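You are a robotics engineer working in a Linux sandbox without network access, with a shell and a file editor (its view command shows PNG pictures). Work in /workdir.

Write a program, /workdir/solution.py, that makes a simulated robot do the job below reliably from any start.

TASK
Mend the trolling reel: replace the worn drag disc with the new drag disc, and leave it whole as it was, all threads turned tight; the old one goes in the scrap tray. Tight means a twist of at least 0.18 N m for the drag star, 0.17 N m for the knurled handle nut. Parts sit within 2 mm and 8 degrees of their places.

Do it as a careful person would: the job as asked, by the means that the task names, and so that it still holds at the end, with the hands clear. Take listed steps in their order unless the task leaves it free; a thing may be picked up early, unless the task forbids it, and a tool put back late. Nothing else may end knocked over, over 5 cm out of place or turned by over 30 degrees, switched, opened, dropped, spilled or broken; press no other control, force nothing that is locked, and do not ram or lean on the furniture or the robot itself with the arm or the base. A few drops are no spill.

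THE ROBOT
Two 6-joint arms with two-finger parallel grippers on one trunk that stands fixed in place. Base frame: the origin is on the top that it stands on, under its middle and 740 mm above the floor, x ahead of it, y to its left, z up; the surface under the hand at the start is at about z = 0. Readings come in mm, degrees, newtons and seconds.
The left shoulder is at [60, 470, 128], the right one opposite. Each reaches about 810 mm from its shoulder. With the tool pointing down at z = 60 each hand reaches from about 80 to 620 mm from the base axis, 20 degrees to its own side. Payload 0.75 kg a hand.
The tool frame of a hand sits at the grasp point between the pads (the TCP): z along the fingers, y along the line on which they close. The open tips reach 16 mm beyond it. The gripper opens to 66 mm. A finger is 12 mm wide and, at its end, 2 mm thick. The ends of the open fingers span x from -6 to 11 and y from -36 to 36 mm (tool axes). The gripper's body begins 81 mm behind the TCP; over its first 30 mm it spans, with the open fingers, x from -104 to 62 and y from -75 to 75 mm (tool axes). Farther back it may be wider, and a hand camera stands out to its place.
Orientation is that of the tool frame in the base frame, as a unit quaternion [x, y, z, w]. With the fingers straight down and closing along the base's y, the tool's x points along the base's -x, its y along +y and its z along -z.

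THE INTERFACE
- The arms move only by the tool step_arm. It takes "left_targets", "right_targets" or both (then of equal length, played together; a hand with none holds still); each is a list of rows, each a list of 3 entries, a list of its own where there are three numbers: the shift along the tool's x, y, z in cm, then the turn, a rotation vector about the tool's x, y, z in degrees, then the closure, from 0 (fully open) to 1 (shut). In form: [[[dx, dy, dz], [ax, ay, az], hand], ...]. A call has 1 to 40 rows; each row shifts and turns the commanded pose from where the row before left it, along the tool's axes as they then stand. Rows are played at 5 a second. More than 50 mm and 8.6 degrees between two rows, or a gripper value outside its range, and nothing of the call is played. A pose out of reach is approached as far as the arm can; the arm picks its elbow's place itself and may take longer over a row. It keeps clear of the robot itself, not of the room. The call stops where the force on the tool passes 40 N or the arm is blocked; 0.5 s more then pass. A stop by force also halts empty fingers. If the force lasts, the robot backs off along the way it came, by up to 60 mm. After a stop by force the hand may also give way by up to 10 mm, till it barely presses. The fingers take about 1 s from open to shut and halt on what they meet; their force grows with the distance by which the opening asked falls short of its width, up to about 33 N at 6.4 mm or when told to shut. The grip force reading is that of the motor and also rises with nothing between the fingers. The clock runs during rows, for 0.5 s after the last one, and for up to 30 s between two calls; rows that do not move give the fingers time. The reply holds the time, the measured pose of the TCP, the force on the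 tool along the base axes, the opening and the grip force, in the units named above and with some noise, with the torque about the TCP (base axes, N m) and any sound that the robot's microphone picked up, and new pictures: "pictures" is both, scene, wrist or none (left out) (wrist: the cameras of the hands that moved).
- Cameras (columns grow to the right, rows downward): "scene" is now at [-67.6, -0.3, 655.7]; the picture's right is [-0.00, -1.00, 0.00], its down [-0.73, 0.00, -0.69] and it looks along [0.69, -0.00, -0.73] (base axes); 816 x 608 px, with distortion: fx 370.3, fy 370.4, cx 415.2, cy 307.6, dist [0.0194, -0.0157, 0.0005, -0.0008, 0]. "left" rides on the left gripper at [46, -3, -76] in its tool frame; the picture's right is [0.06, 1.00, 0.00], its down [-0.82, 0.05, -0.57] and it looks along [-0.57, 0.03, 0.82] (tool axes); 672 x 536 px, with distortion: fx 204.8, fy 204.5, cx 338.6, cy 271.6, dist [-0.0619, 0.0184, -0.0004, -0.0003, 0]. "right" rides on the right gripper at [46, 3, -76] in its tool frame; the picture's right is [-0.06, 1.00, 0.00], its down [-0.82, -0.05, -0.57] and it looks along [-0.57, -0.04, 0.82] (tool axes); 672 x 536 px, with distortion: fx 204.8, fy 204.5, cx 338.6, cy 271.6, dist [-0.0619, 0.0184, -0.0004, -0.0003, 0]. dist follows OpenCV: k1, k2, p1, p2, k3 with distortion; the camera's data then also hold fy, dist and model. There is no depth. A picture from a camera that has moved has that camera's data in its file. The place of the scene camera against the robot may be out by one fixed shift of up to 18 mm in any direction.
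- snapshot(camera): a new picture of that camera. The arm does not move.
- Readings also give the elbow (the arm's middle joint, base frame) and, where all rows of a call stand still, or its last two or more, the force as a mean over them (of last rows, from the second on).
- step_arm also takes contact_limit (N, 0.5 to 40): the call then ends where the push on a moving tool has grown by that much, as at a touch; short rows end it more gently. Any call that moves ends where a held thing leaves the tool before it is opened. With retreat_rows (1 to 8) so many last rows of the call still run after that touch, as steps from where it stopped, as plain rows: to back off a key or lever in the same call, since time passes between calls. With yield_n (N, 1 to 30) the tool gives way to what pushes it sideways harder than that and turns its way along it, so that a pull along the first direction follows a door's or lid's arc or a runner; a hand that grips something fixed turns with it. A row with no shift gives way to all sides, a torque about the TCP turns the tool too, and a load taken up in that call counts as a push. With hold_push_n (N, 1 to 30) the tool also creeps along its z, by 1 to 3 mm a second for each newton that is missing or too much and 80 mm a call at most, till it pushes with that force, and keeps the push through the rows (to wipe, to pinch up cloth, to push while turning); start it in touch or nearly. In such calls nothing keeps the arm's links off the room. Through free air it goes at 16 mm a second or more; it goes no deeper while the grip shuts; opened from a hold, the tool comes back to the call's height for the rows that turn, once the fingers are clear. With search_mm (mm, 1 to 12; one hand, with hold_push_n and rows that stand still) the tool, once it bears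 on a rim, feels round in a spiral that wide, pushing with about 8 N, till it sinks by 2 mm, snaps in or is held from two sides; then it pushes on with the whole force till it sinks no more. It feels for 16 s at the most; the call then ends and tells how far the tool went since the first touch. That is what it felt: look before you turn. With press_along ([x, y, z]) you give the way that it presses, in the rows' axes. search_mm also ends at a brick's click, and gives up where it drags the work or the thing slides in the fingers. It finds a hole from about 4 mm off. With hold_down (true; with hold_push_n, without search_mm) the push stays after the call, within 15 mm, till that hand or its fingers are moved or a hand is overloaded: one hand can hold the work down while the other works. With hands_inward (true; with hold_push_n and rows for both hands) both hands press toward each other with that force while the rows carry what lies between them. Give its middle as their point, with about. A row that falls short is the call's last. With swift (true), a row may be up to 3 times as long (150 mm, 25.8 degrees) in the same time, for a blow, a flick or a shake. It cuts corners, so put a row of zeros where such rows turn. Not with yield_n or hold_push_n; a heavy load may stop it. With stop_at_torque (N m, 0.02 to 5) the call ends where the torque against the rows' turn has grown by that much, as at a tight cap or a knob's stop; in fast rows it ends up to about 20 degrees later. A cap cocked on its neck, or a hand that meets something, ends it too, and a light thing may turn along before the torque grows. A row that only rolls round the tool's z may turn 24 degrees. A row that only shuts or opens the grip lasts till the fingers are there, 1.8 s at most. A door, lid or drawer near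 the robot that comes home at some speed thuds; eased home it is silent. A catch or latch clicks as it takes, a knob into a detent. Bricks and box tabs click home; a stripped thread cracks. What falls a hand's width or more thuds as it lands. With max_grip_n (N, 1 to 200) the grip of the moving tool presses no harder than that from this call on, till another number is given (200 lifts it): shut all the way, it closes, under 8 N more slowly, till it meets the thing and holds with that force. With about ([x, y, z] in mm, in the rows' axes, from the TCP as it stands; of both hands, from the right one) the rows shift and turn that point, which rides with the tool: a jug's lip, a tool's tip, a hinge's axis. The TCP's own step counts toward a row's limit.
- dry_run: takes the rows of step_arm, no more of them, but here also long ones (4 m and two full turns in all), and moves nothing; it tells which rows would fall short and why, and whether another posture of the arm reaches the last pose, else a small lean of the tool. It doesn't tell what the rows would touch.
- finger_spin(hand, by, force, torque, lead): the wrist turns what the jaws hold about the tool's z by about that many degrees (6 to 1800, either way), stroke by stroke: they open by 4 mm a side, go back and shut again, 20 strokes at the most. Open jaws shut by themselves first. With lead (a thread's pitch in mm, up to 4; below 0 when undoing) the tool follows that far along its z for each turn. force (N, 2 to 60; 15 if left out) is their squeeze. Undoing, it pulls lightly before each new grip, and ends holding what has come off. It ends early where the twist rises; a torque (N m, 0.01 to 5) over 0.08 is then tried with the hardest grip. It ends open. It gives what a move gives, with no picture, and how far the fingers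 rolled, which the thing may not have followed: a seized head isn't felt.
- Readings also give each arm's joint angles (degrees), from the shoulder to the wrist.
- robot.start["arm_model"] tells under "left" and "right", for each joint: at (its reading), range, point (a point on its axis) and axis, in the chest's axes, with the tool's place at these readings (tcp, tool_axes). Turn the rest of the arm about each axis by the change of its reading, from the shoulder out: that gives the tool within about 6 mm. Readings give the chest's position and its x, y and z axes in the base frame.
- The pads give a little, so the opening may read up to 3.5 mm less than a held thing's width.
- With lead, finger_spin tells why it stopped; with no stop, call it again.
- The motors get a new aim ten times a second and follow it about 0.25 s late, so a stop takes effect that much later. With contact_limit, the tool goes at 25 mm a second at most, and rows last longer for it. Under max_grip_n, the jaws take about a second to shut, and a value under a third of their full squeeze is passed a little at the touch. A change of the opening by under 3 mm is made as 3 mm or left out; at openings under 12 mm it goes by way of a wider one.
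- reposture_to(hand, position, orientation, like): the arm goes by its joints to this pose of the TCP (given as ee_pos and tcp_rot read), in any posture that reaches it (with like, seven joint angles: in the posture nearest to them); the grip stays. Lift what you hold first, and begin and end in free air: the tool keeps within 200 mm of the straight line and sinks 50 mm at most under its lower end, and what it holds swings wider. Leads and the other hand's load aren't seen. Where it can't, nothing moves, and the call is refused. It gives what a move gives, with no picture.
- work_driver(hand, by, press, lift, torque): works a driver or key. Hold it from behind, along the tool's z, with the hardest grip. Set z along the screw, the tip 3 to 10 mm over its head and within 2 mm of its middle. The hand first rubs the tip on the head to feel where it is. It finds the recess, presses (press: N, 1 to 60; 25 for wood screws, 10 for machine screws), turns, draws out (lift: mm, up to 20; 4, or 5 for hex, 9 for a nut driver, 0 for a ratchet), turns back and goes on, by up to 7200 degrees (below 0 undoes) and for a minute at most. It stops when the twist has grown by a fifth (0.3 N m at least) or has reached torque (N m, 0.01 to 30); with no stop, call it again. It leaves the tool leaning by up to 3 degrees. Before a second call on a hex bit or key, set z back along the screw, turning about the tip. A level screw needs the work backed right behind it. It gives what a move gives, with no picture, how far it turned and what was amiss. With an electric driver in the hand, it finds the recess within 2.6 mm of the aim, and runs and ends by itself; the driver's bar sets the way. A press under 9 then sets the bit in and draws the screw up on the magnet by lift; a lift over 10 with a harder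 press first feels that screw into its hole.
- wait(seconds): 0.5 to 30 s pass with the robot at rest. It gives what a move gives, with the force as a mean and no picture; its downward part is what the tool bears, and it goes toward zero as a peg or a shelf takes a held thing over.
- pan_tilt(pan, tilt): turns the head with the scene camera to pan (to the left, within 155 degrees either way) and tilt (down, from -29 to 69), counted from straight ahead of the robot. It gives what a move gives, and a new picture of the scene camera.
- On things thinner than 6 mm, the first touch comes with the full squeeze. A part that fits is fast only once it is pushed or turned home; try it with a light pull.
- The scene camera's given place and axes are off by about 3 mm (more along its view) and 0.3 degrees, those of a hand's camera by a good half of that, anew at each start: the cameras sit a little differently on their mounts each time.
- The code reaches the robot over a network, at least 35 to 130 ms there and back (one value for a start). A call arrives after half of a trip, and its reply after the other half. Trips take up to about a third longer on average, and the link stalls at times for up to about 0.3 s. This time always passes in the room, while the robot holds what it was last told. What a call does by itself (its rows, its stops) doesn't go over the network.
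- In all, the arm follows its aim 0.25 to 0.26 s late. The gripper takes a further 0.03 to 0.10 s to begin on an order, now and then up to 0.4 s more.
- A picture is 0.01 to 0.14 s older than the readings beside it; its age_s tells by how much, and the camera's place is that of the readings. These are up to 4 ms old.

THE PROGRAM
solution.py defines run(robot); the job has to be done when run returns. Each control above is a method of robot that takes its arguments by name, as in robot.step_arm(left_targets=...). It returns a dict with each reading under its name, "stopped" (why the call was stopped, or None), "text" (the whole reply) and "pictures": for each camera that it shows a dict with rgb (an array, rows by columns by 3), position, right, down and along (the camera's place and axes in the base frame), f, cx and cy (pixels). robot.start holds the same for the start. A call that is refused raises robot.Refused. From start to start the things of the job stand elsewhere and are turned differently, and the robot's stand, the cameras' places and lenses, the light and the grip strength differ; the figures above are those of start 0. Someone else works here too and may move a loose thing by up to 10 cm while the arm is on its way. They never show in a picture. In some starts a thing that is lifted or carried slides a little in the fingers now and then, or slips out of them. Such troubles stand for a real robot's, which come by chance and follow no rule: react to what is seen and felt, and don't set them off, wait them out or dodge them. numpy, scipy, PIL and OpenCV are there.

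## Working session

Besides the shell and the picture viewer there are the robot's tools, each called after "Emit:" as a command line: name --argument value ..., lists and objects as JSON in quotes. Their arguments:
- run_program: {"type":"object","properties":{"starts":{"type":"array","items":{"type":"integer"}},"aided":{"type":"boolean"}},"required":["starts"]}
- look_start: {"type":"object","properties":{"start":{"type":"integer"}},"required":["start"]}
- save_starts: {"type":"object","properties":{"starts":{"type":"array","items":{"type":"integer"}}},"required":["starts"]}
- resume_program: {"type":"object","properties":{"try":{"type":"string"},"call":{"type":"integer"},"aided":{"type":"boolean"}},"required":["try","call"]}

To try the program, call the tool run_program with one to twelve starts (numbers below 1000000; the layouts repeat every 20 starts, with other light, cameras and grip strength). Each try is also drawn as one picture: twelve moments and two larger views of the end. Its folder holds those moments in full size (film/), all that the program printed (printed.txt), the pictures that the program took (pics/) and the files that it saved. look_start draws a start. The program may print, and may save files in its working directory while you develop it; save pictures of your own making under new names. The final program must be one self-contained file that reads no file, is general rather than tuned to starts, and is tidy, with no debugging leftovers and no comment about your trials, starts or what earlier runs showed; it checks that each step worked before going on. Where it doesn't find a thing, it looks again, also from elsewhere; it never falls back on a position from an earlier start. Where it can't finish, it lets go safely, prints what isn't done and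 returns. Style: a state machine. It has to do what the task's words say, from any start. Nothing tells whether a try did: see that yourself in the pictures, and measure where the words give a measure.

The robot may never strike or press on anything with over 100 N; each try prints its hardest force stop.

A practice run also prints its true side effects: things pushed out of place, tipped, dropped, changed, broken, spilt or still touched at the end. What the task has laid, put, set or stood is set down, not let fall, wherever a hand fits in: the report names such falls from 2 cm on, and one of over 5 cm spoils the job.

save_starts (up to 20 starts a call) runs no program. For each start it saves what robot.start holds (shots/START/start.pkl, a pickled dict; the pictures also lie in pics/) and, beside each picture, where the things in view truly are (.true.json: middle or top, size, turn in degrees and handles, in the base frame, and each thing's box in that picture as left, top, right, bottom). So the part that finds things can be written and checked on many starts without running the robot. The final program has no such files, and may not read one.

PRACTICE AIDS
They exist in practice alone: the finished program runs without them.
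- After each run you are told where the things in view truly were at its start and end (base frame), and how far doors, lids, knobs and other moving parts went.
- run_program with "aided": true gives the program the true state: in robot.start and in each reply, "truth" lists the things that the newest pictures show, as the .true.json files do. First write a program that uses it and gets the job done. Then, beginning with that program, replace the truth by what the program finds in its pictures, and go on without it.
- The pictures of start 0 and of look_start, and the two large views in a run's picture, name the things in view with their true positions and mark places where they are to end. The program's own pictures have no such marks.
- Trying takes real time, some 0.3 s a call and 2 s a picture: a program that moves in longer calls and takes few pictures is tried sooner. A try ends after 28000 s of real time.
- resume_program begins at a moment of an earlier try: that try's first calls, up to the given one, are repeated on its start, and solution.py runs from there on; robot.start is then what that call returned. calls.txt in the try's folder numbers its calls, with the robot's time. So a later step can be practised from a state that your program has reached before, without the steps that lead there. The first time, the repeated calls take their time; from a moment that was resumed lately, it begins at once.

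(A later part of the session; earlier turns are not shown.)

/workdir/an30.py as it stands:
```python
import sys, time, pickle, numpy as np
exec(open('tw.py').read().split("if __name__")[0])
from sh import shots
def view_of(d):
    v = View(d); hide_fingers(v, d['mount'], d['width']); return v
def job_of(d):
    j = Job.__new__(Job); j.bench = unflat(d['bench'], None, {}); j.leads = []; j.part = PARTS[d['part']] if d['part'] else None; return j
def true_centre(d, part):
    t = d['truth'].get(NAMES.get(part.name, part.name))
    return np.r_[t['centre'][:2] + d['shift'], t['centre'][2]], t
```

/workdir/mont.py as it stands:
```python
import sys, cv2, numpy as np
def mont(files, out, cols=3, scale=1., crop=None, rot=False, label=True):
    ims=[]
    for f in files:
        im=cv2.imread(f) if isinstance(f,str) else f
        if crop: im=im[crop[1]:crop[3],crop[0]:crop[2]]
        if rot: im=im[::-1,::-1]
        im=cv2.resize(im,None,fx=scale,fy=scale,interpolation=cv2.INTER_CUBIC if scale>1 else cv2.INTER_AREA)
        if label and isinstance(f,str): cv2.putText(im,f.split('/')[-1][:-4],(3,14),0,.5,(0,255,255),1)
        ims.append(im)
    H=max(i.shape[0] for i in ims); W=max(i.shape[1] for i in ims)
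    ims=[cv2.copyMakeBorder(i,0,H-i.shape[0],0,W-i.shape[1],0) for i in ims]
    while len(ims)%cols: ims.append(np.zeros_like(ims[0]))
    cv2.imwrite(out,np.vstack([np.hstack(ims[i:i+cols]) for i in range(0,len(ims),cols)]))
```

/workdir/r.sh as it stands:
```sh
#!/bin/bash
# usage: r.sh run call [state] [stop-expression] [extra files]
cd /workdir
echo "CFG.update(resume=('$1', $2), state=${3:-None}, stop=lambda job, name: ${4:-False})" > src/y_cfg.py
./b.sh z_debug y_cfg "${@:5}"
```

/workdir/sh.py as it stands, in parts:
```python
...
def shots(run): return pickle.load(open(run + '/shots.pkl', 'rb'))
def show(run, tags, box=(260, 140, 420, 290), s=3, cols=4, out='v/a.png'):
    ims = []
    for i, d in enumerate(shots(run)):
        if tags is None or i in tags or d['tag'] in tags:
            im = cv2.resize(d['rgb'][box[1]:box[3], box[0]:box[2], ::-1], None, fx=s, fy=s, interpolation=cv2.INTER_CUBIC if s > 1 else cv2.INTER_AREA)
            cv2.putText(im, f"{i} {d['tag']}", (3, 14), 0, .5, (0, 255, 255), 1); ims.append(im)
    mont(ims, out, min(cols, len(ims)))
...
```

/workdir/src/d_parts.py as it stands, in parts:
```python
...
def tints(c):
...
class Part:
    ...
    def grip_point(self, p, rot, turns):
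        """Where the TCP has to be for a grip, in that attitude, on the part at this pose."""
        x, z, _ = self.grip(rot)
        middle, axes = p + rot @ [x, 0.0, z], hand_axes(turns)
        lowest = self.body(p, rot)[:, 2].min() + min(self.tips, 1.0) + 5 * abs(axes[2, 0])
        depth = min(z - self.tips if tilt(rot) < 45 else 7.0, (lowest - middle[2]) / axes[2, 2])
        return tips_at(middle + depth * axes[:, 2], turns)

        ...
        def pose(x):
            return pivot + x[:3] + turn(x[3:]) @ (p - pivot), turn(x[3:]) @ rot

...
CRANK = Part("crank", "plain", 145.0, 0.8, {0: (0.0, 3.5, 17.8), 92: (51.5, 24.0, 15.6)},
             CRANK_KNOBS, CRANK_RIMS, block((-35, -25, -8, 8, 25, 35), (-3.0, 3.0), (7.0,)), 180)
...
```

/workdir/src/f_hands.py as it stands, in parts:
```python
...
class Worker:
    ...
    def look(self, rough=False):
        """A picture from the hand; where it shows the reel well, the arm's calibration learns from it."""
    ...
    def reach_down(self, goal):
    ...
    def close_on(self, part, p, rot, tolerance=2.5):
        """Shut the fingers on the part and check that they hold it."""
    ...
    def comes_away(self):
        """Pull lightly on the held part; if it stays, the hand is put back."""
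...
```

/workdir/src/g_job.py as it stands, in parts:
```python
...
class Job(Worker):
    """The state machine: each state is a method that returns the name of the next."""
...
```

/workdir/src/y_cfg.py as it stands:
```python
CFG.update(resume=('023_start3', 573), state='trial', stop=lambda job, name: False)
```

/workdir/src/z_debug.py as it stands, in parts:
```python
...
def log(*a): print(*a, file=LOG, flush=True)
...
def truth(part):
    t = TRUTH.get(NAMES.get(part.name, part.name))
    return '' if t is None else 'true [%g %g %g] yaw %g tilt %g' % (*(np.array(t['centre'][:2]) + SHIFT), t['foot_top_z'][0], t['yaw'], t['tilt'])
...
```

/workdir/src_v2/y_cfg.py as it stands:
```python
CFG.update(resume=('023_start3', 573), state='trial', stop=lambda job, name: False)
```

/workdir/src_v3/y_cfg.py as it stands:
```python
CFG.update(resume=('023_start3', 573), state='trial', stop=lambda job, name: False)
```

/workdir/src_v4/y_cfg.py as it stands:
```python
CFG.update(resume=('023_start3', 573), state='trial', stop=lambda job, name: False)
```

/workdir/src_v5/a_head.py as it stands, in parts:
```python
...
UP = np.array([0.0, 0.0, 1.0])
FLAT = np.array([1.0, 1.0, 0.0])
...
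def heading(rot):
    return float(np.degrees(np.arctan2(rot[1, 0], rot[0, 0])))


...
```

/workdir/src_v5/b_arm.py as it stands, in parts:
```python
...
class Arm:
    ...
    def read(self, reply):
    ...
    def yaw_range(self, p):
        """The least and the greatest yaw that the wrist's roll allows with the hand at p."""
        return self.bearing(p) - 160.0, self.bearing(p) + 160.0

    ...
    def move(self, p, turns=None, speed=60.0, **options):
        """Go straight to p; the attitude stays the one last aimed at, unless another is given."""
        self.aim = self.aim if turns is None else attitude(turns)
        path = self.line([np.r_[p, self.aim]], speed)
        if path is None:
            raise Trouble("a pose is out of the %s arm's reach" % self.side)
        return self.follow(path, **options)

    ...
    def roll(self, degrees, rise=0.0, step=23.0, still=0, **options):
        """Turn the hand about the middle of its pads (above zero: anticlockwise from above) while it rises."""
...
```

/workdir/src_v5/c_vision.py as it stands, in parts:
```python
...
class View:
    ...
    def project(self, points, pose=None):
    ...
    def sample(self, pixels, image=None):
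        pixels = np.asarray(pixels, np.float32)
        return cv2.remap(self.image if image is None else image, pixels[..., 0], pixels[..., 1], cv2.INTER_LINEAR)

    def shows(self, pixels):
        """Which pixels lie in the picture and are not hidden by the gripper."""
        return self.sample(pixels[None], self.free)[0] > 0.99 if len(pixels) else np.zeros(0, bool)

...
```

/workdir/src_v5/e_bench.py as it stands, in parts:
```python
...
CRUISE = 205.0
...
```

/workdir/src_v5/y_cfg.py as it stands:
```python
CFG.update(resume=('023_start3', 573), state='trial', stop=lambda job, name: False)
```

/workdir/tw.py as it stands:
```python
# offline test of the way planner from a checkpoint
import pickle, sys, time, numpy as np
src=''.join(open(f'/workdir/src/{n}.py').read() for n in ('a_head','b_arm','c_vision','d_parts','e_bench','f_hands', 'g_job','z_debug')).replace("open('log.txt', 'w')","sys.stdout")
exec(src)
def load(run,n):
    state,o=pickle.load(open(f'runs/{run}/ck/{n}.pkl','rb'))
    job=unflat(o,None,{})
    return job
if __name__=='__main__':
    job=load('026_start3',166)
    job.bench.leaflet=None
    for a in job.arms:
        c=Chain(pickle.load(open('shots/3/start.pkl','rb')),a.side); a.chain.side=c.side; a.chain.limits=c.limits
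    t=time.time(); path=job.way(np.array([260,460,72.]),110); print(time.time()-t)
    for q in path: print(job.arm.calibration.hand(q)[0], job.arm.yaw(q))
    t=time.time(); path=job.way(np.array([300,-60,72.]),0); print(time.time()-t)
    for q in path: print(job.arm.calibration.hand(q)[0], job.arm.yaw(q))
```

```bash
cd /workdir; awk '/^== take_off drag/{p=1} p' runs/042_start211/log.txt | grep -v 'reel #' | cut -c1-210 | head -60; tail -12 runs/042_start211/log.txt | cut -c1-200; cat sh.py | head -30
```

```text
== take_off drag star [left] call 129 t 206
  close True [55.9] err [ 0.  -0.   0.5] p [254.4  94.  151.3] lean [-0.1 -0. ] yaw -179.4 w 55.9 f [ 2.  -4.   3.9] tw 0.08
  roll 277 p [258.1  98.  151.3] lean [ 0.2 -0.3] yaw 97.3 w 55.9 f [ 1.2 -1.5  5.4] tw 0.10 idle 0.09
  pull False p [257.9  98.2 151.2] lean [-0.   0.1] yaw 97.3 w 55.9 f [ 4.9 -9.5  1.7] tw -0.14
  close True [55.9] err [ 0.1  0.7 -0.5] p [254.7  95.8 151.1] lean [-0.2  0. ] yaw -203.3 w 55.9 f [ 1.2 -1.8  5.3] tw -0.02
  roll 301 p [257.9  98.  151.3] lean [ 0.1 -0.4] yaw 97.3 w 55.9 f [ 5.3 -6.3  6.5] tw 0.15 idle 0.10
  pull False p [257.8  98.2 151.2] lean [-0.   0.4] yaw 97.3 w 55.9 f [  6.4 -13.3   1.6] tw -0.14
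  close True [55.9] err [ 0.1  0.5 -0.2] p [254.7  95.7 152.2] lean [-0.3 -0. ] yaw -203.1 w 55.9 f [ 2.8 -2.8 -1. ] tw 0.13
  roll 301 p [258.   98.1 153.7] lean [-0.  -0.4] yaw 97.1 w 55.9 f [ 6.3 -9.9  0.9] tw 0.13 idle 0.10
  pull False p [258.   98.2 153.8] lean [ 0.  -0.2] yaw 97.1 w 55.9 f [ 3.9 -9.4 -0.3] tw -0.14
  close True [55.9] err [-0.1  0.7 -0. ] p [254.5  95.9 153.2] lean [-0.1 -0.1] yaw -203.4 w 55.9 f [ 1.4 -4.7 -0.1] tw -0.11
  roll 301 p [258.5  98.2 154.9] lean [0.3 0.1] yaw 97.3 w 55.9 f [  5.3 -11.2   2.2] tw 0.06 idle 0.10
  pull True p [257.8  99.  158.7] lean [-0.  -0.1] yaw 97.7 w 55.9 f [ 1.6 -1.3 -5.5] tw 0.10
    TEXT 182 ['stopped in row 4 (left hand): the held thing left the tool; the commanded pose is now the measured one']
  RAISED Trouble('the drag star has slipped') p [256.5  98.2 193.2] lean [-0.   0.1] yaw 97.3 w 0.0 f [-2.1  3.2 -0.5] tw -0.03 STOP
== recover drag star [left] call 182 t 288
== search drag star [left] call 183 t 289
    on shaft #20 [257.4  94.  137. ] | true [257.4 94 137] yaw 9 tilt 0
== take_off drag star [left] call 186 t 296
  close True [55.8] err [ 0.9  0.1 -0.2] p [255.4  95.  153.6] lean [-0.   0.1] yaw -197.6 w 55.8 f [ 2.9 -3.1  0.1] tw 0.11
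    TEXT 201 ['stopped in row 4 (left hand): the held thing left the tool; the commanded pose is now the measured one']
  RAISED Trouble('the drag star has slipped') p [243.3  82.8 156.3] lean [ 0.7 -1.3] yaw -125.9 w 30.3 f [-0.8  3.  -2. ] tw -0.03 STOP
== recover drag star [left] call 201 t 316
== park drag star [left] call 202 t 318
  place [402. 312.   0.] [-125.9    0.     0. ]
    locate #23 drag star r 12 NONE 0.24 | 0.34 true [413.4 320 46] yaw 6 tilt 2
    hold [ 2.2  0.  16.6] [  -0.    -0.  -120.2]
  place [402. 276.   0.] [-126.    0.    0.]
    locate #24 drag star r 12 NONE 0.26 | 0.32 true [411.4 284 51] yaw 6 tilt 1
    hold [ 2.2  0.  16.6] [  -0.    -0.  -120.2]
  place [426. 336.   0.] [-126.1    0.     0. ]
    locate #25 drag star r 12 NONE 0.24 | 0.32 true [437.4 344 49] yaw 6 tilt 1
    hold [ 2.2  0.  16.6] [  -0.    -0.  -120.2]
  place [378. 444.   0.] [-126.    0.    0.]
    locate #26 drag star r 12 NONE | true [389.4 448 46] yaw 3 tilt 2
    hold [ 2.2  0.  16.6] [  -0.    -0.  -120.2]
  place [438. 300.   0.] [-125.8    0.     0. ]
    locate #27 drag star r 12 NONE | true [453.4 307 47] yaw 3 tilt 1
    hold [ 2.2  0.  16.6] [  -0.    -0.  -120.2]
  place [378. 480.   0.] [-126.    0.    0.]
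    locate #28 drag star r 12 NONE | true [390.4 483 43] yaw 0 tilt 4
    hold [ 2.2  0.  16.6] [  -0.    -0.  -120.2]
  place [414. 420.   0.] [-126.1    0.     0. ]
    locate #29 drag star r 12 NONE 0.23 | 0.26 true [426.4 428 43] yaw 0 tilt 4
    hold [ 2.2  0.  16.6] [  -0.    -0.  -120.2]
  place [330. 432.   0.] [-126.    0.    0.]
    locate #30 drag star r 12 NONE | true [343.4 438 44] yaw 1 tilt 4
    hold [ 2.2  0.  16.6] [  -0.    -0.  -120.2]
  RAISED Trouble('there is no free place for the drag star') p [328.9 429.1  70.8] lean [0.2 0.1] yaw -125.9 w 29.2 f [ 7.5  0.4 -1.6] tw 0.08
== recover drag star [left] call 218 t 342
== park drag star [left] call 219 t 343
  place [402. 312.   0.] [-126.    0.    0.]
    locate #31 drag star r 12 NONE | true [416.4 320 46] yaw 1 tilt 4
    hold [ 2.2  0.  16.6] [  -0.    -0.  -120.2]
  place [402. 276.   0.] [-125.9    0.     0. ]
    locate #32 drag star r 12 NONE | true [415.4 285 50] yaw 0 tilt 4
    hold [ 2.2  0.  16.6] [  -0.    -0.  -120.2]
  place [426. 336.   0.] [-126.    0.    0.]
    locate #33 drag star r 12 NONE | true [438.4 344 47] yaw 0 tilt 4
    hold [ 2.2  0.  16.6] [  -0.    -0.  -120.2]
  place [378. 480.   0.] [-126.    0.    0.]
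    locate #172 drag star r 12 NONE | true [392.4 484 22] yaw -5 tilt 30
    hold [ 2.2  0.  16.6] [  -0.    -0.  -120.2]
  place [414. 420.   0.] [-125.8    0.     0. ]
    locate #173 drag star r 12 NONE | true [427.4 428 21] yaw -5 tilt 30
    hold [ 2.2  0.  16.6] [  -0.    -0.  -120.2]
  place [402. 240.   0.] [-125.8    0.     0. ]
    locate #174 drag star r 12 NONE | true [418.4 251 25] yaw -5 tilt 29
    hold [ 2.2  0.  16.6] [  -0.    -0.  -120.2]
  RAISED Trouble('there is no free place for the drag star') p [402.4 241.   73. ] lean [0.3 0.3] yaw -125.7 w 29.2 f [-7.2  5.8 -0.6] tw 0.13
  bear above 7.0 err [ 0.8 -0.9  7. ] p [403.3 240.2  23.6] lean [0.6 0.1] yaw -125.9 w 29.2 f [-1.9  0.7  4.6] tw 0.07
END call 529 t 784.6
import sys, glob, pickle, cv2, numpy as np
from mont import mont
def last(k=0, start=None):
    d = sorted(glob.glob('runs/*' + ('' if start is None else f'_start{start}')))
    return d[-1 - k]
def shots(run): return pickle.load(open(run + '/shots.pkl', 'rb'))
def show(run, tags, box=(260, 140, 420, 290), s=3, cols=4, out='v/a.png'):
    ims = []
    for i, d in enumerate(shots(run)):
        if tags is None or i in tags or d['tag'] in tags:
            im = cv2.resize(d['rgb'][box[1]:box[3], box[0]:box[2], ::-1], None, fx=s, fy=s, interpolation=cv2.INTER_CUBIC if s > 1 else cv2.INTER_AREA)
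            cv2.putText(im, f"{i} {d['tag']}", (3, 14), 0, .5, (0, 255, 255), 1); ims.append(im)
    mont(ims, out, min(cols, len(ims)))
import importlib.util, os
def lib():
    ns = {}
    exec(''.join(open(f'/workdir/src/{n}.py').read() for n in ('a_head', 'b_arm', 'c_vision', 'd_parts', 'e_bench', 'f_hands', 'g_job')), ns)
    return ns
def overlay(L, d, curves, box, s=6, pose=None, gamma=1.):
    v = L['View'](d)
    im = cv2.resize(d['rgb'][box[1]:box[3], box[0]:box[2], ::-1], None, fx=s, fy=s, interpolation=cv2.INTER_CUBIC)
    if gamma != 1: im = (255 * (im / 255.) ** gamma).astype(np.uint8)
    for c in curves:
        px = (v.project(c, pose) - box[:2] + .5) * s - .5
        for x, y in px: cv2.circle(im, (int(round(x)), int(round(y))), 1, (0, 255, 0), -1)
    return im
def rect(v, c, z, half, res=.2, gamma=.7, grid=5):
    hx, hy = half
    xs = np.arange(-hx, hx, res); ys = np.arange(-hy, hy, res)
    P = np.stack([*np.meshgrid(c[0] + xs, c[1] - ys), np.full((len(ys), len(xs)), z)], -1)
```

```bash
cd /workdir; cat > src/x16.py <<'EOF'
def undo(self, p, rot):
    arm, part = self.arm, self.part
    low, high = arm.yaw_range(p)
    yaw = low + 60 + (heading(rot) - low) % part.period
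    goal = part.grip_point(p, rot, yaw)
    arm.move(goal * FLAT + CRUISE * UP, yaw)
    self.reach_down(goal)
    self.close_on(part, p, rot)
    for k in range(4):
        arm.roll(4, still=2); self.look(); log('   ', truth(part))
    arm.roll(-16, still=2); self.look(); log('   ', truth(part))
    self.comes_away(); self.look(); log('   ', truth(part))
    raise Halt
Job.undo = undo
EOF
./r.sh 042_start211 186 None False x16
```

```text
(no output)
```

Emit:
resume_program --try "042_start211" --call 186 --aided true

```text
start 211: the program ran to its end; ended at 350 s after 50 calls; force stops 0; side effects: reel star is still touched; picture: runs/043_start211/film.png
truly, at the start (base frame, mm): new drag disc middle [187.0, -70.0, 19.0], turned -57.0 degrees; drag spring stack middle [250.0, 100.0, 118.0], turned -90.0 degrees; crank handle middle [250.0, 100.0, 160.0], turned -90.0 degrees; gear cover middle [250.0, 100.0, 99.0], turned -90.0 degrees; drag star middle [250.0, 100.0, 138.0], turned -90.0 degrees; knurled handle nut middle [250.0, 100.0, 160.0], turned -90.0 degrees; scrap tray top [334.0, -64.0, 4.0], turned -72.0 degrees; leaflet middle [562.0, 67.0, 133.0], turned -102.0 degrees; scrap tray middle [334.0, -64.0, 11.0], turned -72.0 degrees; white stand middle [187.0, -70.0, 8.0], turned -57.0 degrees
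truly, at the end (base frame, mm): new drag disc middle [187.0, -70.0, 19.0], turned -57.0 degrees; drag spring stack middle [250.0, 100.0, 118.0], turned -90.0 degrees; spacer sleeve middle [250.0, 100.0, 128.0], turned -90.0 degrees; crank handle middle [321.0, 278.0, 15.0], turned -90.0 degrees; gear cover middle [250.0, 100.0, 99.0], turned -90.0 degrees; drag star middle [250.0, 100.0, 149.0], turned 2.0 degrees; knurled handle nut middle [355.0, 372.0, 8.0], turned -15.0 degrees; scrap tray top [334.0, -64.0, 4.0], turned -72.0 degrees; white stand middle [187.0, -70.0, 8.0], turned -57.0 degrees; scrap tray middle [334.0, -64.0, 11.0], turned -72.0 degrees; leaflet middle [562.0, 67.0, 133.0], turned -102.0 degrees
```

```bash
cd /workdir; grep -v 'reel #' runs/043_start211/log.txt | cut -c1-200
```

```text
== take_off drag star [left] call 186 t 0
  close True [55.8] err [ 1.4  0.3 -1.8] p [256.6  92.3 152. ] lean [0.3 0.3] yaw -138.3 w 55.8 f [-0.2  0.5  2.9] tw -0.09
  roll 4 p [256.2  91.9 152. ] lean [0.3 0.3] yaw -135.6 w 55.8 f [1.7 0.7 0.3] tw 0.72 idle 0.10
    true [250 100 137] yaw 10 tilt 0
  roll 4 p [255.5  91.1 152. ] lean [0.4 0.2] yaw -131.5 w 55.1 f [ 3.2 -3.5  1.7] tw 0.49 idle 0.10
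    true [250 100 137] yaw 10 tilt 0
    TEXT 203 ['stopped in row 3 (left hand): the held thing left the tool; the commanded pose is now the measured one']
  RAISED Trouble('the drag star has slipped') p [256.5  87.  152.5] lean [ 1.3 -0.4] yaw -126.8 w 45.7 f [ 3.5 -6.  -1.3] tw -0.02 STOP
== recover drag star [left] call 203 t 316
== search drag star [left] call 205 t 318
    on shaft #4 [257.4  94.  135.4] | true [250 100 137] yaw 1 tilt 0
== take_off drag star [left] call 208 t 323
  close True [55.9] err [ 0.2 -0.3  0. ] p [255.   92.2 152.2] lean [ 0.1 -0. ] yaw -149.0 w 55.9 f [ 0.2  0.5 -0.2] tw 0.03
  roll 4 p [255.1  92.1 152.2] lean [0.1 0. ] yaw -145.5 w 55.9 f [-0.7  1.9 -0. ] tw 0.17 idle 0.10
    true [250 100 137] yaw 5 tilt 0
  roll 4 p [255.   91.5 152.9] lean [ 0.1 -0.1] yaw -141.4 w 55.9 f [-2.6  5.2 -0.3] tw 0.12 idle 0.10
    true [250 100 137] yaw 9 tilt 0
  roll 4 p [255.2  91.  153.4] lean [ 0.2 -0.1] yaw -137.4 w 55.9 f [-1.3  4.   0.3] tw 0.13 idle 0.10
    true [250 100 138] yaw 13 tilt 0
  roll 4 p [255.1  91.4 153.3] lean [ 0.1 -0.1] yaw -133.5 w 55.9 f [-1.6  3.6 -0.5] tw 0.11 idle 0.10
    true [250 100 138] yaw 17 tilt 0
  roll -16 p [255.   91.7 153.3] lean [-0.  -0.1] yaw -148.9 w 55.9 f [ 0.1 -1.   0.8] tw -0.11 idle 0.10
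    true [250 100 138] yaw 2 tilt 0
  pull True p [255.3  91.6 159.4] lean [-0.2 -0. ] yaw -148.9 w 55.9 f [-0.8  3.1 -5.2] tw 0.09
    true [250 100 144] yaw 2 tilt 0
END call 236 t 350.0
```

```bash
cd /workdir; cat > src/x16.py <<'EOF'
def undo(self, p, rot):
    arm, part = self.arm, self.part
    low, high = arm.yaw_range(p)
    yaw = low + 60 + (heading(rot) - low) % part.period
    goal = part.grip_point(p, rot, yaw)
    arm.move(goal * FLAT + CRUISE * UP, yaw)
    self.reach_down(goal)
    self.close_on(part, p, rot)
    self.comes_away(); self.look(); log('   ', truth(part))
    arm.roll(-50, stop_at_torque=0.12); self.look(); log('   ', truth(part))
    for k in range(10):
        arm.roll(8, still=2); self.look(); log('   ', truth(part))
    self.comes_away(); self.look(); log('   ', truth(part))
    raise Halt
Job.undo = undo
EOF
./r.sh 042_start211 186 None False x16
```

```text
(no output)
```

Emit:
resume_program --try "042_start211" --call 186 --aided true

```text
start 211: the program ran to its end; ended at 330 s after 39 calls; force stops 0; side effects: reel star is still touched; picture: runs/044_start211/film.png
truly, at the start (base frame, mm): new drag disc middle [187.0, -70.0, 19.0], turned -57.0 degrees; drag spring stack middle [250.0, 100.0, 118.0], turned -90.0 degrees; crank handle middle [250.0, 100.0, 160.0], turned -90.0 degrees; gear cover middle [250.0, 100.0, 99.0], turned -90.0 degrees; drag star middle [250.0, 100.0, 138.0], turned -90.0 degrees; knurled handle nut middle [250.0, 100.0, 160.0], turned -90.0 degrees; scrap tray top [334.0, -64.0, 4.0], turned -72.0 degrees; leaflet middle [562.0, 67.0, 133.0], turned -102.0 degrees; scrap tray middle [334.0, -64.0, 11.0], turned -72.0 degrees; white stand middle [187.0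, -70.0, 8.0], turned -57.0 degrees
truly, at the end (base frame, mm): new drag disc middle [187.0, -70.0, 19.0], turned -57.0 degrees; drag spring stack middle [250.0, 100.0, 118.0], turned -90.0 degrees; spacer sleeve middle [250.0, 100.0, 128.0], turned -90.0 degrees; crank handle middle [321.0, 278.0, 15.0], turned -90.0 degrees; gear cover middle [250.0, 100.0, 99.0], turned -90.0 degrees; drag star middle [249.0, 102.0, 160.0], turned 39.0 degrees; knurled handle nut middle [355.0, 372.0, 8.0], turned -15.0 degrees; scrap tray top [334.0, -64.0, 4.0], turned -72.0 degrees; white stand middle [187.0, -70.0, 8.0], turned -57.0 degrees; scrap tray middle [334.0, -64.0, 11.0], turned -72.0 degrees; leaflet middle [562.0, 67.0, 133.0], turned -102.0 degrees
```

```bash
cd /workdir; grep -v 'reel #' runs/044_start211/log.txt | cut -c1-200
```

```text
== take_off drag star [left] call 186 t 0
  close True [55.8] err [ 0.7 -0.1 -1. ] p [255.8  91.9 152.8] lean [0.  0.1] yaw -138.4 w 55.8 f [-2.   3.9 -0.1] tw 0.00
  pull True p [256.   91.9 159.1] lean [-0.2 -0.1] yaw -137.4 w 55.8 f [-0.8  1.  -8.6] tw 0.13
    true [250 100 143] yaw 10 tilt 0
  roll -50 p [255.   94.1 161.4] lean [-0.1 -0.5] yaw -187.0 w 55.8 f [ 2.5 -8.   1.3] tw -0.11 idle 0.10
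    true [250 99 144] yaw -40 tilt 1
  roll 8 p [255.5  94.  161.5] lean [ 0.2 -0.3] yaw -179.6 w 55.8 f [ 3.4 -6.6 -0.5] tw 0.10 idle 0.10
    true [251 100 145] yaw -32 tilt 1
  roll 8 p [255.6  93.7 161.5] lean [ 0.2 -0.3] yaw -171.5 w 55.8 f [ 2.1 -4.2 -1.9] tw 0.13 idle 0.10
    true [251 100 145] yaw -24 tilt 1
  roll 8 p [255.8  93.4 161.8] lean [ 0.3 -0.4] yaw -163.5 w 55.8 f [ 2.3 -4.4 -2.1] tw 0.11 idle 0.10
    true [251 100 145] yaw -16 tilt 1
  roll 8 p [255.5  93.2 162.5] lean [ 0.2 -0.4] yaw -155.4 w 55.8 f [ 0.6 -2.1 -3.2] tw 0.12 idle 0.10
    true [250 101 146] yaw -8 tilt 1
  roll 8 p [255.8  92.6 162.6] lean [ 0.4 -0.5] yaw -147.6 w 55.8 f [ 1.2 -2.5 -1.8] tw 0.06 idle 0.10
    true [250 100 146] yaw 0 tilt 1
  roll 8 p [255.8  92.5 162.8] lean [ 0.4 -0.5] yaw -139.6 w 55.8 f [-1.4  2.  -3.6] tw 0.11 idle 0.10
    true [250 101 146] yaw 8 tilt 1
  roll 8 p [256.2  92.2 163.6] lean [ 0.4 -0.4] yaw -131.5 w 55.8 f [-2.9  5.1 -4.2] tw 0.07 idle 0.10
    true [250 101 147] yaw 16 tilt 1
  roll 8 p [256.4  91.9 165.2] lean [ 0.4 -0.5] yaw -123.5 w 55.8 f [-2.3  3.5 -2.9] tw 0.10 idle 0.10
    true [250 101 148] yaw 24 tilt 1
  roll 8 p [256.5  91.5 165.6] lean [ 0.4 -0.7] yaw -115.8 w 55.8 f [-3.7  6.5 -3.7] tw 0.13 idle 0.10
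    true [250 101 149] yaw 31 tilt 1
  roll 8 p [257.1  91.6 165.6] lean [ 0.3 -0.8] yaw -107.9 w 55.8 f [-2.2  2.9 -2.1] tw 0.12 idle 0.10
    true [250 101 149] yaw 39 tilt 1
  pull True p [256.4  93.2 171.8] lean [-0.3  0.3] yaw -107.7 w 55.8 f [-4.1  9.5 -3.5] tw 0.06
    true [249 102 155] yaw 39 tilt 1
END call 225 t 329.9
```

```bash
cd /workdir; sed -n 1,150p src/c_vision.py
```

```text
# ---------------------------------------------------------------- pictures


class View:
    """A picture, balanced on the grey of the bench, with its camera."""

    def __init__(self, picture):
        self.rgb = picture["rgb"]
        self.p = np.array(picture["position"], float)
        self.rot = square_up(np.array([picture["right"], picture["down"], picture["along"]], float).T)
        self.matrix = np.array([[picture["f"], 0, picture["cx"]],
                                [0, picture.get("fy", picture["f"]), picture["cy"]], [0, 0, 1.0]])
        self.dist = np.array(picture.get("dist", np.zeros(5)), float)
        image = self.rgb.astype(np.float32)
        rows = slice(0, 220, 4) if self.matrix[0, 0] < 260 else slice(image.shape[0] // 3, None, 4)
        pixels = image[rows, ::4].reshape(-1, 3)
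        plain = (np.ptp(pixels, axis=1) < 0.3 * pixels.max(1)) & (pixels.sum(1) > 200)
        self.image = image / np.median(pixels[plain] if plain.sum() > 50 else pixels + 1, axis=0)
        self.free = np.zeros(image.shape[:2], np.float32)
        self.free[3:-3, 3:-3] = 1

    def project(self, points, pose=None):
        p, rot = pose or (self.p, self.rot)
        local = (np.asarray(points, float) - p) @ rot
        depth = np.maximum(local[..., 2], 1e-3)
        x, y = local[..., 0] / depth, local[..., 1] / depth
        r2 = np.minimum(x * x + y * y, 8.0)
        k1, k2, p1, p2, k3 = self.dist
        radial = 1 + r2 * (k1 + r2 * (k2 + r2 * k3))
        u = x * radial + 2 * p1 * x * y + p2 * (r2 + 2 * x * x)
        v = y * radial + p1 * (r2 + 2 * y * y) + 2 * p2 * x * y
        return np.stack([u, v], -1) * self.matrix[[0, 1], [0, 1]] + self.matrix[:2, 2]

    def rays(self, pixels):
        flat = cv2.undistortPointsIter(np.asarray(pixels, float).reshape(-1, 1, 2), self.matrix, self.dist,
                                       None, None, (cv2.TERM_CRITERIA_COUNT, 25, 0)).reshape(-1, 2)
        return np.c_[flat, np.ones(len(flat))] @ self.rot.T

    def at_height(self, pixels, z):
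        rays = self.rays(pixels)
        return self.p + rays * (z - self.p[2]) / np.minimum(rays[:, 2:], -1e-3)

    def sample(self, pixels, image=None):
        pixels = np.asarray(pixels, np.float32)
        return cv2.remap(self.image if image is None else image, pixels[..., 0], pixels[..., 1], cv2.INTER_LINEAR)

    def shows(self, pixels):
        """Which pixels lie in the picture and are not hidden by the gripper."""
        return self.sample(pixels[None], self.free)[0] > 0.99 if len(pixels) else np.zeros(0, bool)

    def hide(self, points):
        hull = cv2.convexHull(np.clip(self.project(points), -2000, 2000).astype(np.int32))
        cv2.fillConvexPoly(self.free, hull, 0)
        cv2.polylines(self.free, [hull], True, 0, 6)

    def is_bare(self, points):
        """Whether the bench is plain at the points, as far as they are in sight."""
        pixels = self.project(points)
        shown = self.shows(pixels)
        soft = cv2.GaussianBlur(self.image, (0, 0), 1.0)
        level = np.log(soft.mean(-1) + 0.05)
        slope = np.hypot(cv2.Sobel(level, -1, 1, 0), cv2.Sobel(level, -1, 0, 1)) / 8
        odd = (slope > 0.045) | (np.ptp(soft, axis=-1) > 0.2 * soft.mean(-1)) | (soft.max(-1) < 0.33)
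        return (self.sample(pixels[None], odd.astype(np.float32))[0][shown] > 0.5).sum() < 4


def colours(c):
    r, g, b = c[..., 0], c[..., 1], c[..., 2]
    total, span = r + g + b + 1e-3, c.max(-1) - c.min(-1)
    return {"red": (r > 0.52 * total) & (g - b < 0.22 * (r - b)) & (r - g > 0.1),
            "wood": (r - b > 0.18 * total) & (g - b > 0.25 * (r - b)) & (g - b < 0.58 * (r - b)) & (total > 0.45),
            "gold": (r - b > 0.25 * total) & (g - b > 0.5 * (r - b)) & (g < r) & (total > 0.45),
            "grey": (span < 0.07 * total) & (total > 1.2),
            "dark": (total < 1.0) & (span < 0.09)}


def ring(radius, z, middle=(0.0, 0.0), n=48):
    a = np.arange(n) * 2 * np.pi / n
    return np.c_[middle[0] + radius * np.cos(a), middle[1] + radius * np.sin(a), np.full(n, float(z))]


def lathe(profile, middle=(0.0, 0.0), n=48):
    return np.vstack([ring(radius, z, middle, n) for radius, z in profile])


def block(xs, ys, zs):
    return np.array([[x, y, z] for x in xs for y in ys for z in zs], float)


def silhouette(view, points, pose=None, gap=2.5):
    """The outline of a convex body, as points on the body and the outline's direction at each."""
    p, rot = pose or (view.p, view.rot)
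    local = (points - p) @ rot
    if local[:, 2].min() < 8:
        return np.zeros((0, 6))
    flat = (local[:, :2] / local[:, 2:] * view.matrix[0, 0]).astype(np.float32)
    first = cv2.convexHull(flat, returnPoints=False).ravel()
    second = np.roll(first, -1)
    spans = np.linalg.norm(flat[first] - flat[second], axis=1)
    counts = np.clip(np.round(spans / gap), 1, 80).astype(int)
    which = np.repeat(np.arange(len(first)), counts)
    f = np.concatenate([(np.arange(k) + 0.5) / k for k in counts])
    keep = (spans[which] < 12) | (np.minimum(f, 1 - f) * spans[which] > 2.5)
    a, b = points[first[which[keep]]], points[second[which[keep]]]
    return np.hstack([a + (b - a) * f[keep, None], (b - a) / np.linalg.norm(b - a, axis=1)[:, None]])


def outline(view, points, pose=None, gap=2.5):
    return traced_edges(view, silhouette(view, points, pose, gap), pose)


EDGE_MIX = {"wood": np.array([1.0, 0.0, -1.0]), "red": np.array([0.26, -0.63, 0.37])}


def colour_edges(view, pixels, normals, kind, reach):
    """Along each normal, where a colour ends: offsets in pixels, and which of them were found."""
    steps = np.arange(-reach - 3, reach + 3.01, 0.5)
    profile = view.sample(pixels[:, None] + normals[:, None] * steps[None, :, None])
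    seen = colours(profile)
    inside = seen[kind].astype(int)
    outside = (seen["grey"] if kind == "wood" else ~seen[kind] & ~seen["dark"]).astype(int)
    m = len(steps) - 12
    votes = sum(inside[:, i:i + m] + outside[:, i + 9:i + 9 + m] for i in range(4))
    level = profile @ EDGE_MIX[kind]
    if kind == "red":
        level = level / (profile.sum(-1) + 0.3)
    score = np.where(votes >= 7, level[:, 4:4 + m] - level[:, 8:8 + m], -1)
    best, each = score.argmax(1), np.arange(len(pixels))
    window = level[each[:, None], best[:, None] + np.arange(13)]
    high, low = window[:, 1:3].mean(1), window[:, 10:12].mean(1)
    filled = ((window[:, 3:10] - low[:, None]) / np.maximum(high - low, 1e-3)[:, None]).sum(1)
    return steps[best + 6] + (filled - 3.5) / 2, (score[each, best] > 0) & (high - low > 0.02)


def sharpest_edges(view, pixels, normals, reach, rising=False):
    """Along each normal, where the picture changes most: offsets in pixels, and how much it changes there."""
    steps = np.arange(-reach - 1.25, reach + 1.3, 0.5)
    across = pixels[:, None] + normals[:, None] * steps[None, :, None]
    along = normals[:, None, ::-1] * [1, -1]
    profile = sum(view.sample(across + k * along) for k in (-1, 0, 1)) / 3
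    profile = np.sqrt(np.minimum(profile, 1.6) + 0.05)
    change = profile[:, 3:] - profile[:, :-3]
    change = np.maximum(change.mean(-1), 0) if rising else np.sqrt((change ** 2).mean(-1))
    middles = steps[1:-2] + 0.25
    peaks = (change[:, 1:-1] >= change[:, :-2]) & (change[:, 1:-1] >= change[:, 2:])
    best = (peaks * np.sqrt(change[:, 1:-1]) * np.exp(-0.5 * (middles[1:-1] / reach) ** 2)).argmax(1)
    each = np.arange(len(pixels))
    before, at, after = (change[each, best + k] for k in range(3))
    between = np.clip((after - before) / np.maximum(4 * (2 * at - before - after), 1e-6), -0.25, 0.25)
    return middles[best + 1] + between, at * peaks[each, best]
```

```bash
cd /workdir; awk '/^== .* crank/{p=1} /^== .* (drag|handle)/{p=0} p' runs/042_start215/log.txt | grep -v 'reel #' | cut -c1-190 | head -60
```

```text
== take_off crank [left] call 105 t 166
  close True [17.8] err [ 0.1  0.1 -0. ] p [304.5 156.1 161.8] lean [0.1 0.1] yaw -89.8 w 17.8 f [ 3.9 -4.6  3.1] tw 0.02
    TEXT 118 ['stopped in row 4 (left hand): the held thing left the tool; the commanded pose is now the measured one']
  RAISED Trouble('the crank has slipped') p [303.3 157.3 192.3] lean [-0.1  0.2] yaw -89.9 w 0.0 f [-2.8  1.9 -0.4] tw -0.05 STOP
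== recover crank [left] call 118 t 185
== search crank [left] call 119 t 186
    on shaft #13 [304.4 159.  145. ] 0.21 | 0.30 true [304.4 159 145] yaw -91 tilt 0
== take_off crank [left] call 122 t 191
  close True [17.8] err [-0.1 -0.1 -0.3] p [304.3 155.9 161.5] lean [ 0.2 -0.3] yaw -91.0 w 17.8 f [-0.8  0.5  3.2] tw -0.11
== park crank [left] call 136 t 209
  place [366. 384.   0.] [-90.8   0.    0. ]
    locate #16 crank r 12 at [364.5 381.   54.2] off [ 0.2 -0.6 -0.2] rot [-0.2  0.2 89.7] 0.66 | 0.58 true [363.4 379 52] yaw -90 tilt 1
    hold [ 2.6  0.2 16.7] [  -0.    -0.  -179.6]
  bear above 1.4 err [-0.6 -1.6  1.4] p [365.2 379.8  18.1] lean [-0.  -0.2] yaw -90.6 w 17.8 f [ 1.  -2.1  8.8] tw -0.08
    locate #17 crank r 15 at [365.3 381.4   1.4] off [0.2 0.  1.4] rot [ 0.2 -0.6 89.5] 0.67 | 0.72 true [363.4 379 0] yaw -90 tilt 0
== fetch crank [left] call 649 t 901
    locate #94 crank r 20 at [365.2 381.1   0.1] off [-0.  -0.3  0.1] rot [ 0.3 -0.5 90. ] 0.74 | 0.82 true [363.4 379 0] yaw -90 tilt 0
    locate #95 crank r 20 at [365.  381.1   0.5] off [-0.3  0.   0.5] rot [ 0.3 -0.3 90.2] 0.65 | 0.76 true [363.4 379 0] yaw -90 tilt 0
== pick_up crank [left] call 654 t 908
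  bear above 0.4 err [ 0.3 -0.7  0.4] p [365.3 377.4  16.4] lean [ 0.4 -0.2] yaw -89.8 w 33.2 f [-3.2 -0.3 14. ] tw -0.10
  close True [17.8] err [ 1.2 -0.6  0.7] p [366.2 377.5  17.5] lean [ 0.3 -0. ] yaw -89.9 w 17.8 f [-2.7  0.6  0.7] tw 0.14
    locate #96 crank r 12 at [365.3 380.1  36.7] off [-0.1 -0.1  0.7] rot [-0.   0.3 90.3] 0.69 | 0.55 true [364.4 378 36] yaw -90 tilt 1
    hold [ 3.5 -0.1 16.8] [  -0.    -0.  -179.9]
== put_on crank [left] call 665 t 920
    locate #97 crank r 12 NONE 0.69 | 0.68 true [306.4 155 178] yaw 90 tilt 1
    hold [ 3.5 -0.1 16.8] [  -0.    -0.  -179.9]
  bear above 6.4 err [ 0.8 -1.3  6.4] p [305.1 161.2 168.2] lean [-0.2  0.4] yaw 89.8 w 17.8 f [ 0.9 -0.4 10.2] tw 0.07
  RAISED Trouble('the crank does not go down the shaft') p [305.1 161.2 168.2] lean [-0.2  0.4] yaw 89.8 w 17.8 f [ 0.9 -0.4 10.2] tw 0.07
== recover crank [left] call 674 t 934
  pull True p [305.3 161.3 172.5] lean [ 0.2 -0.3] yaw 89.8 w 17.8 f [-5.5  8.5 -4.1] tw -0.00
== put_on crank [left] call 677 t 938
    locate #98 crank r 12 NONE 0.71 | 0.66 true [305.4 157 178] yaw 90 tilt 1
    hold [ 3.5 -0.1 16.8] [  -0.    -0.  -179.9]
  bear above 0.1 err [ 0.3 -0.2  0.1] p [304.6 162.3 162. ] lean [-0.3  0.5] yaw 90.0 w 17.8 f [ 0.6  1.4 11.1] tw 0.11
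== withdraw crank [left] call 689 t 951
```

```bash
cd /workdir; cat > an41.py <<'EOF'
exec(open('an30.py').read())
from sh import show
S = shots('runs/042_start215')
for i in (96, 97, 98):
    d = S[i]; v = view_of(d); p, R = d['hand']; h = d['hold']; pose = p + R @ h[0], R @ h[1]
    for tint, pts in CRANK.patches:
        px = v.project(pts @ pose[1].T + pose[0]); c = v.sample(px[None])[0]; sh = v.shows(px)
        print(i, tint, tints(c)[tint][sh].astype(int), np.round(c[sh][:8], 2).tolist())
show('runs/042_start215', [96, 97], box=(180, 60, 500, 480), s=2, cols=2)
EOF
python an41.py | cut -c1-260
```

```text
96 plain [1 1 1 1 1 1 0 1 1 1 1 1] [[0.7200000286102295, 0.7300000190734863, 0.7599999904632568], [0.9100000262260437, 0.9200000166893005, 0.949999988079071], [0.7599999904632568, 0.7699999809265137, 0.800000011920929], [0.9300000071525574, 0.9399999976158142,
96 black [1 1 1 0 1 1 1 1] [[0.1899999976158142, 0.18000000715255737, 0.17000000178813934], [0.47999998927116394, 0.49000000953674316, 0.5], [0.2199999988079071, 0.2199999988079071, 0.20999999344348907], [0.5699999928474426, 0.5799999833106995, 0.5899999737739
96 black [1 1 1 1 1 1 1 1] [[0.1599999964237213, 0.15000000596046448, 0.1599999964237213], [0.17000000178813934, 0.1599999964237213, 0.1599999964237213], [0.18000000715255737, 0.17000000178813934, 0.17000000178813934], [0.17000000178813934, 0.1599999964237213,
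97 plain [1 0 1 1 1 1 1 1 1 1 1 1] [[0.6200000047683716, 0.6200000047683716, 0.6499999761581421], [0.15000000596046448, 0.15000000596046448, 0.1599999964237213], [0.6399999856948853, 0.6299999952316284, 0.6600000262260437], [0.23000000417232513, 0.219999998807
97 black [1 0 1 0 1 1 1 1] [[0.1599999964237213, 0.15000000596046448, 0.15000000596046448], [0.6800000071525574, 0.6700000166893005, 0.699999988079071], [0.18000000715255737, 0.1599999964237213, 0.1599999964237213], [0.6100000143051147, 0.6000000238418579, 0.6
97 black [0 0 0 0 0 0 0 0] [[0.8500000238418579, 0.8199999928474426, 0.8299999833106995], [0.8600000143051147, 0.8299999833106995, 0.8399999737739563], [0.6499999761581421, 0.6299999952316284, 0.6299999952316284], [0.6499999761581421, 0.6299999952316284, 0.639
98 plain [1 0 1 1 1 1 1 1 1 1 1 1] [[0.6100000143051147, 0.6100000143051147, 0.6299999952316284], [0.1599999964237213, 0.1599999964237213, 0.1599999964237213], [0.6200000047683716, 0.6200000047683716, 0.6399999856948853], [0.23000000417232513, 0.21999999880790
98 black [1 0 1 0 1 1 1 1] [[0.1599999964237213, 0.1599999964237213, 0.1599999964237213], [0.6899999976158142, 0.6800000071525574, 0.699999988079071], [0.1899999976158142, 0.18000000715255737, 0.17000000178813934], [0.6299999952316284, 0.6200000047683716, 0.63
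98 black [0 0 0 0 0 0 0 0] [[0.8500000238418579, 0.8199999928474426, 0.8299999833106995], [0.8700000047683716, 0.8399999737739563, 0.8399999737739563], [0.6499999761581421, 0.6299999952316284, 0.6399999856948853], [0.6499999761581421, 0.6299999952316284, 0.629
```

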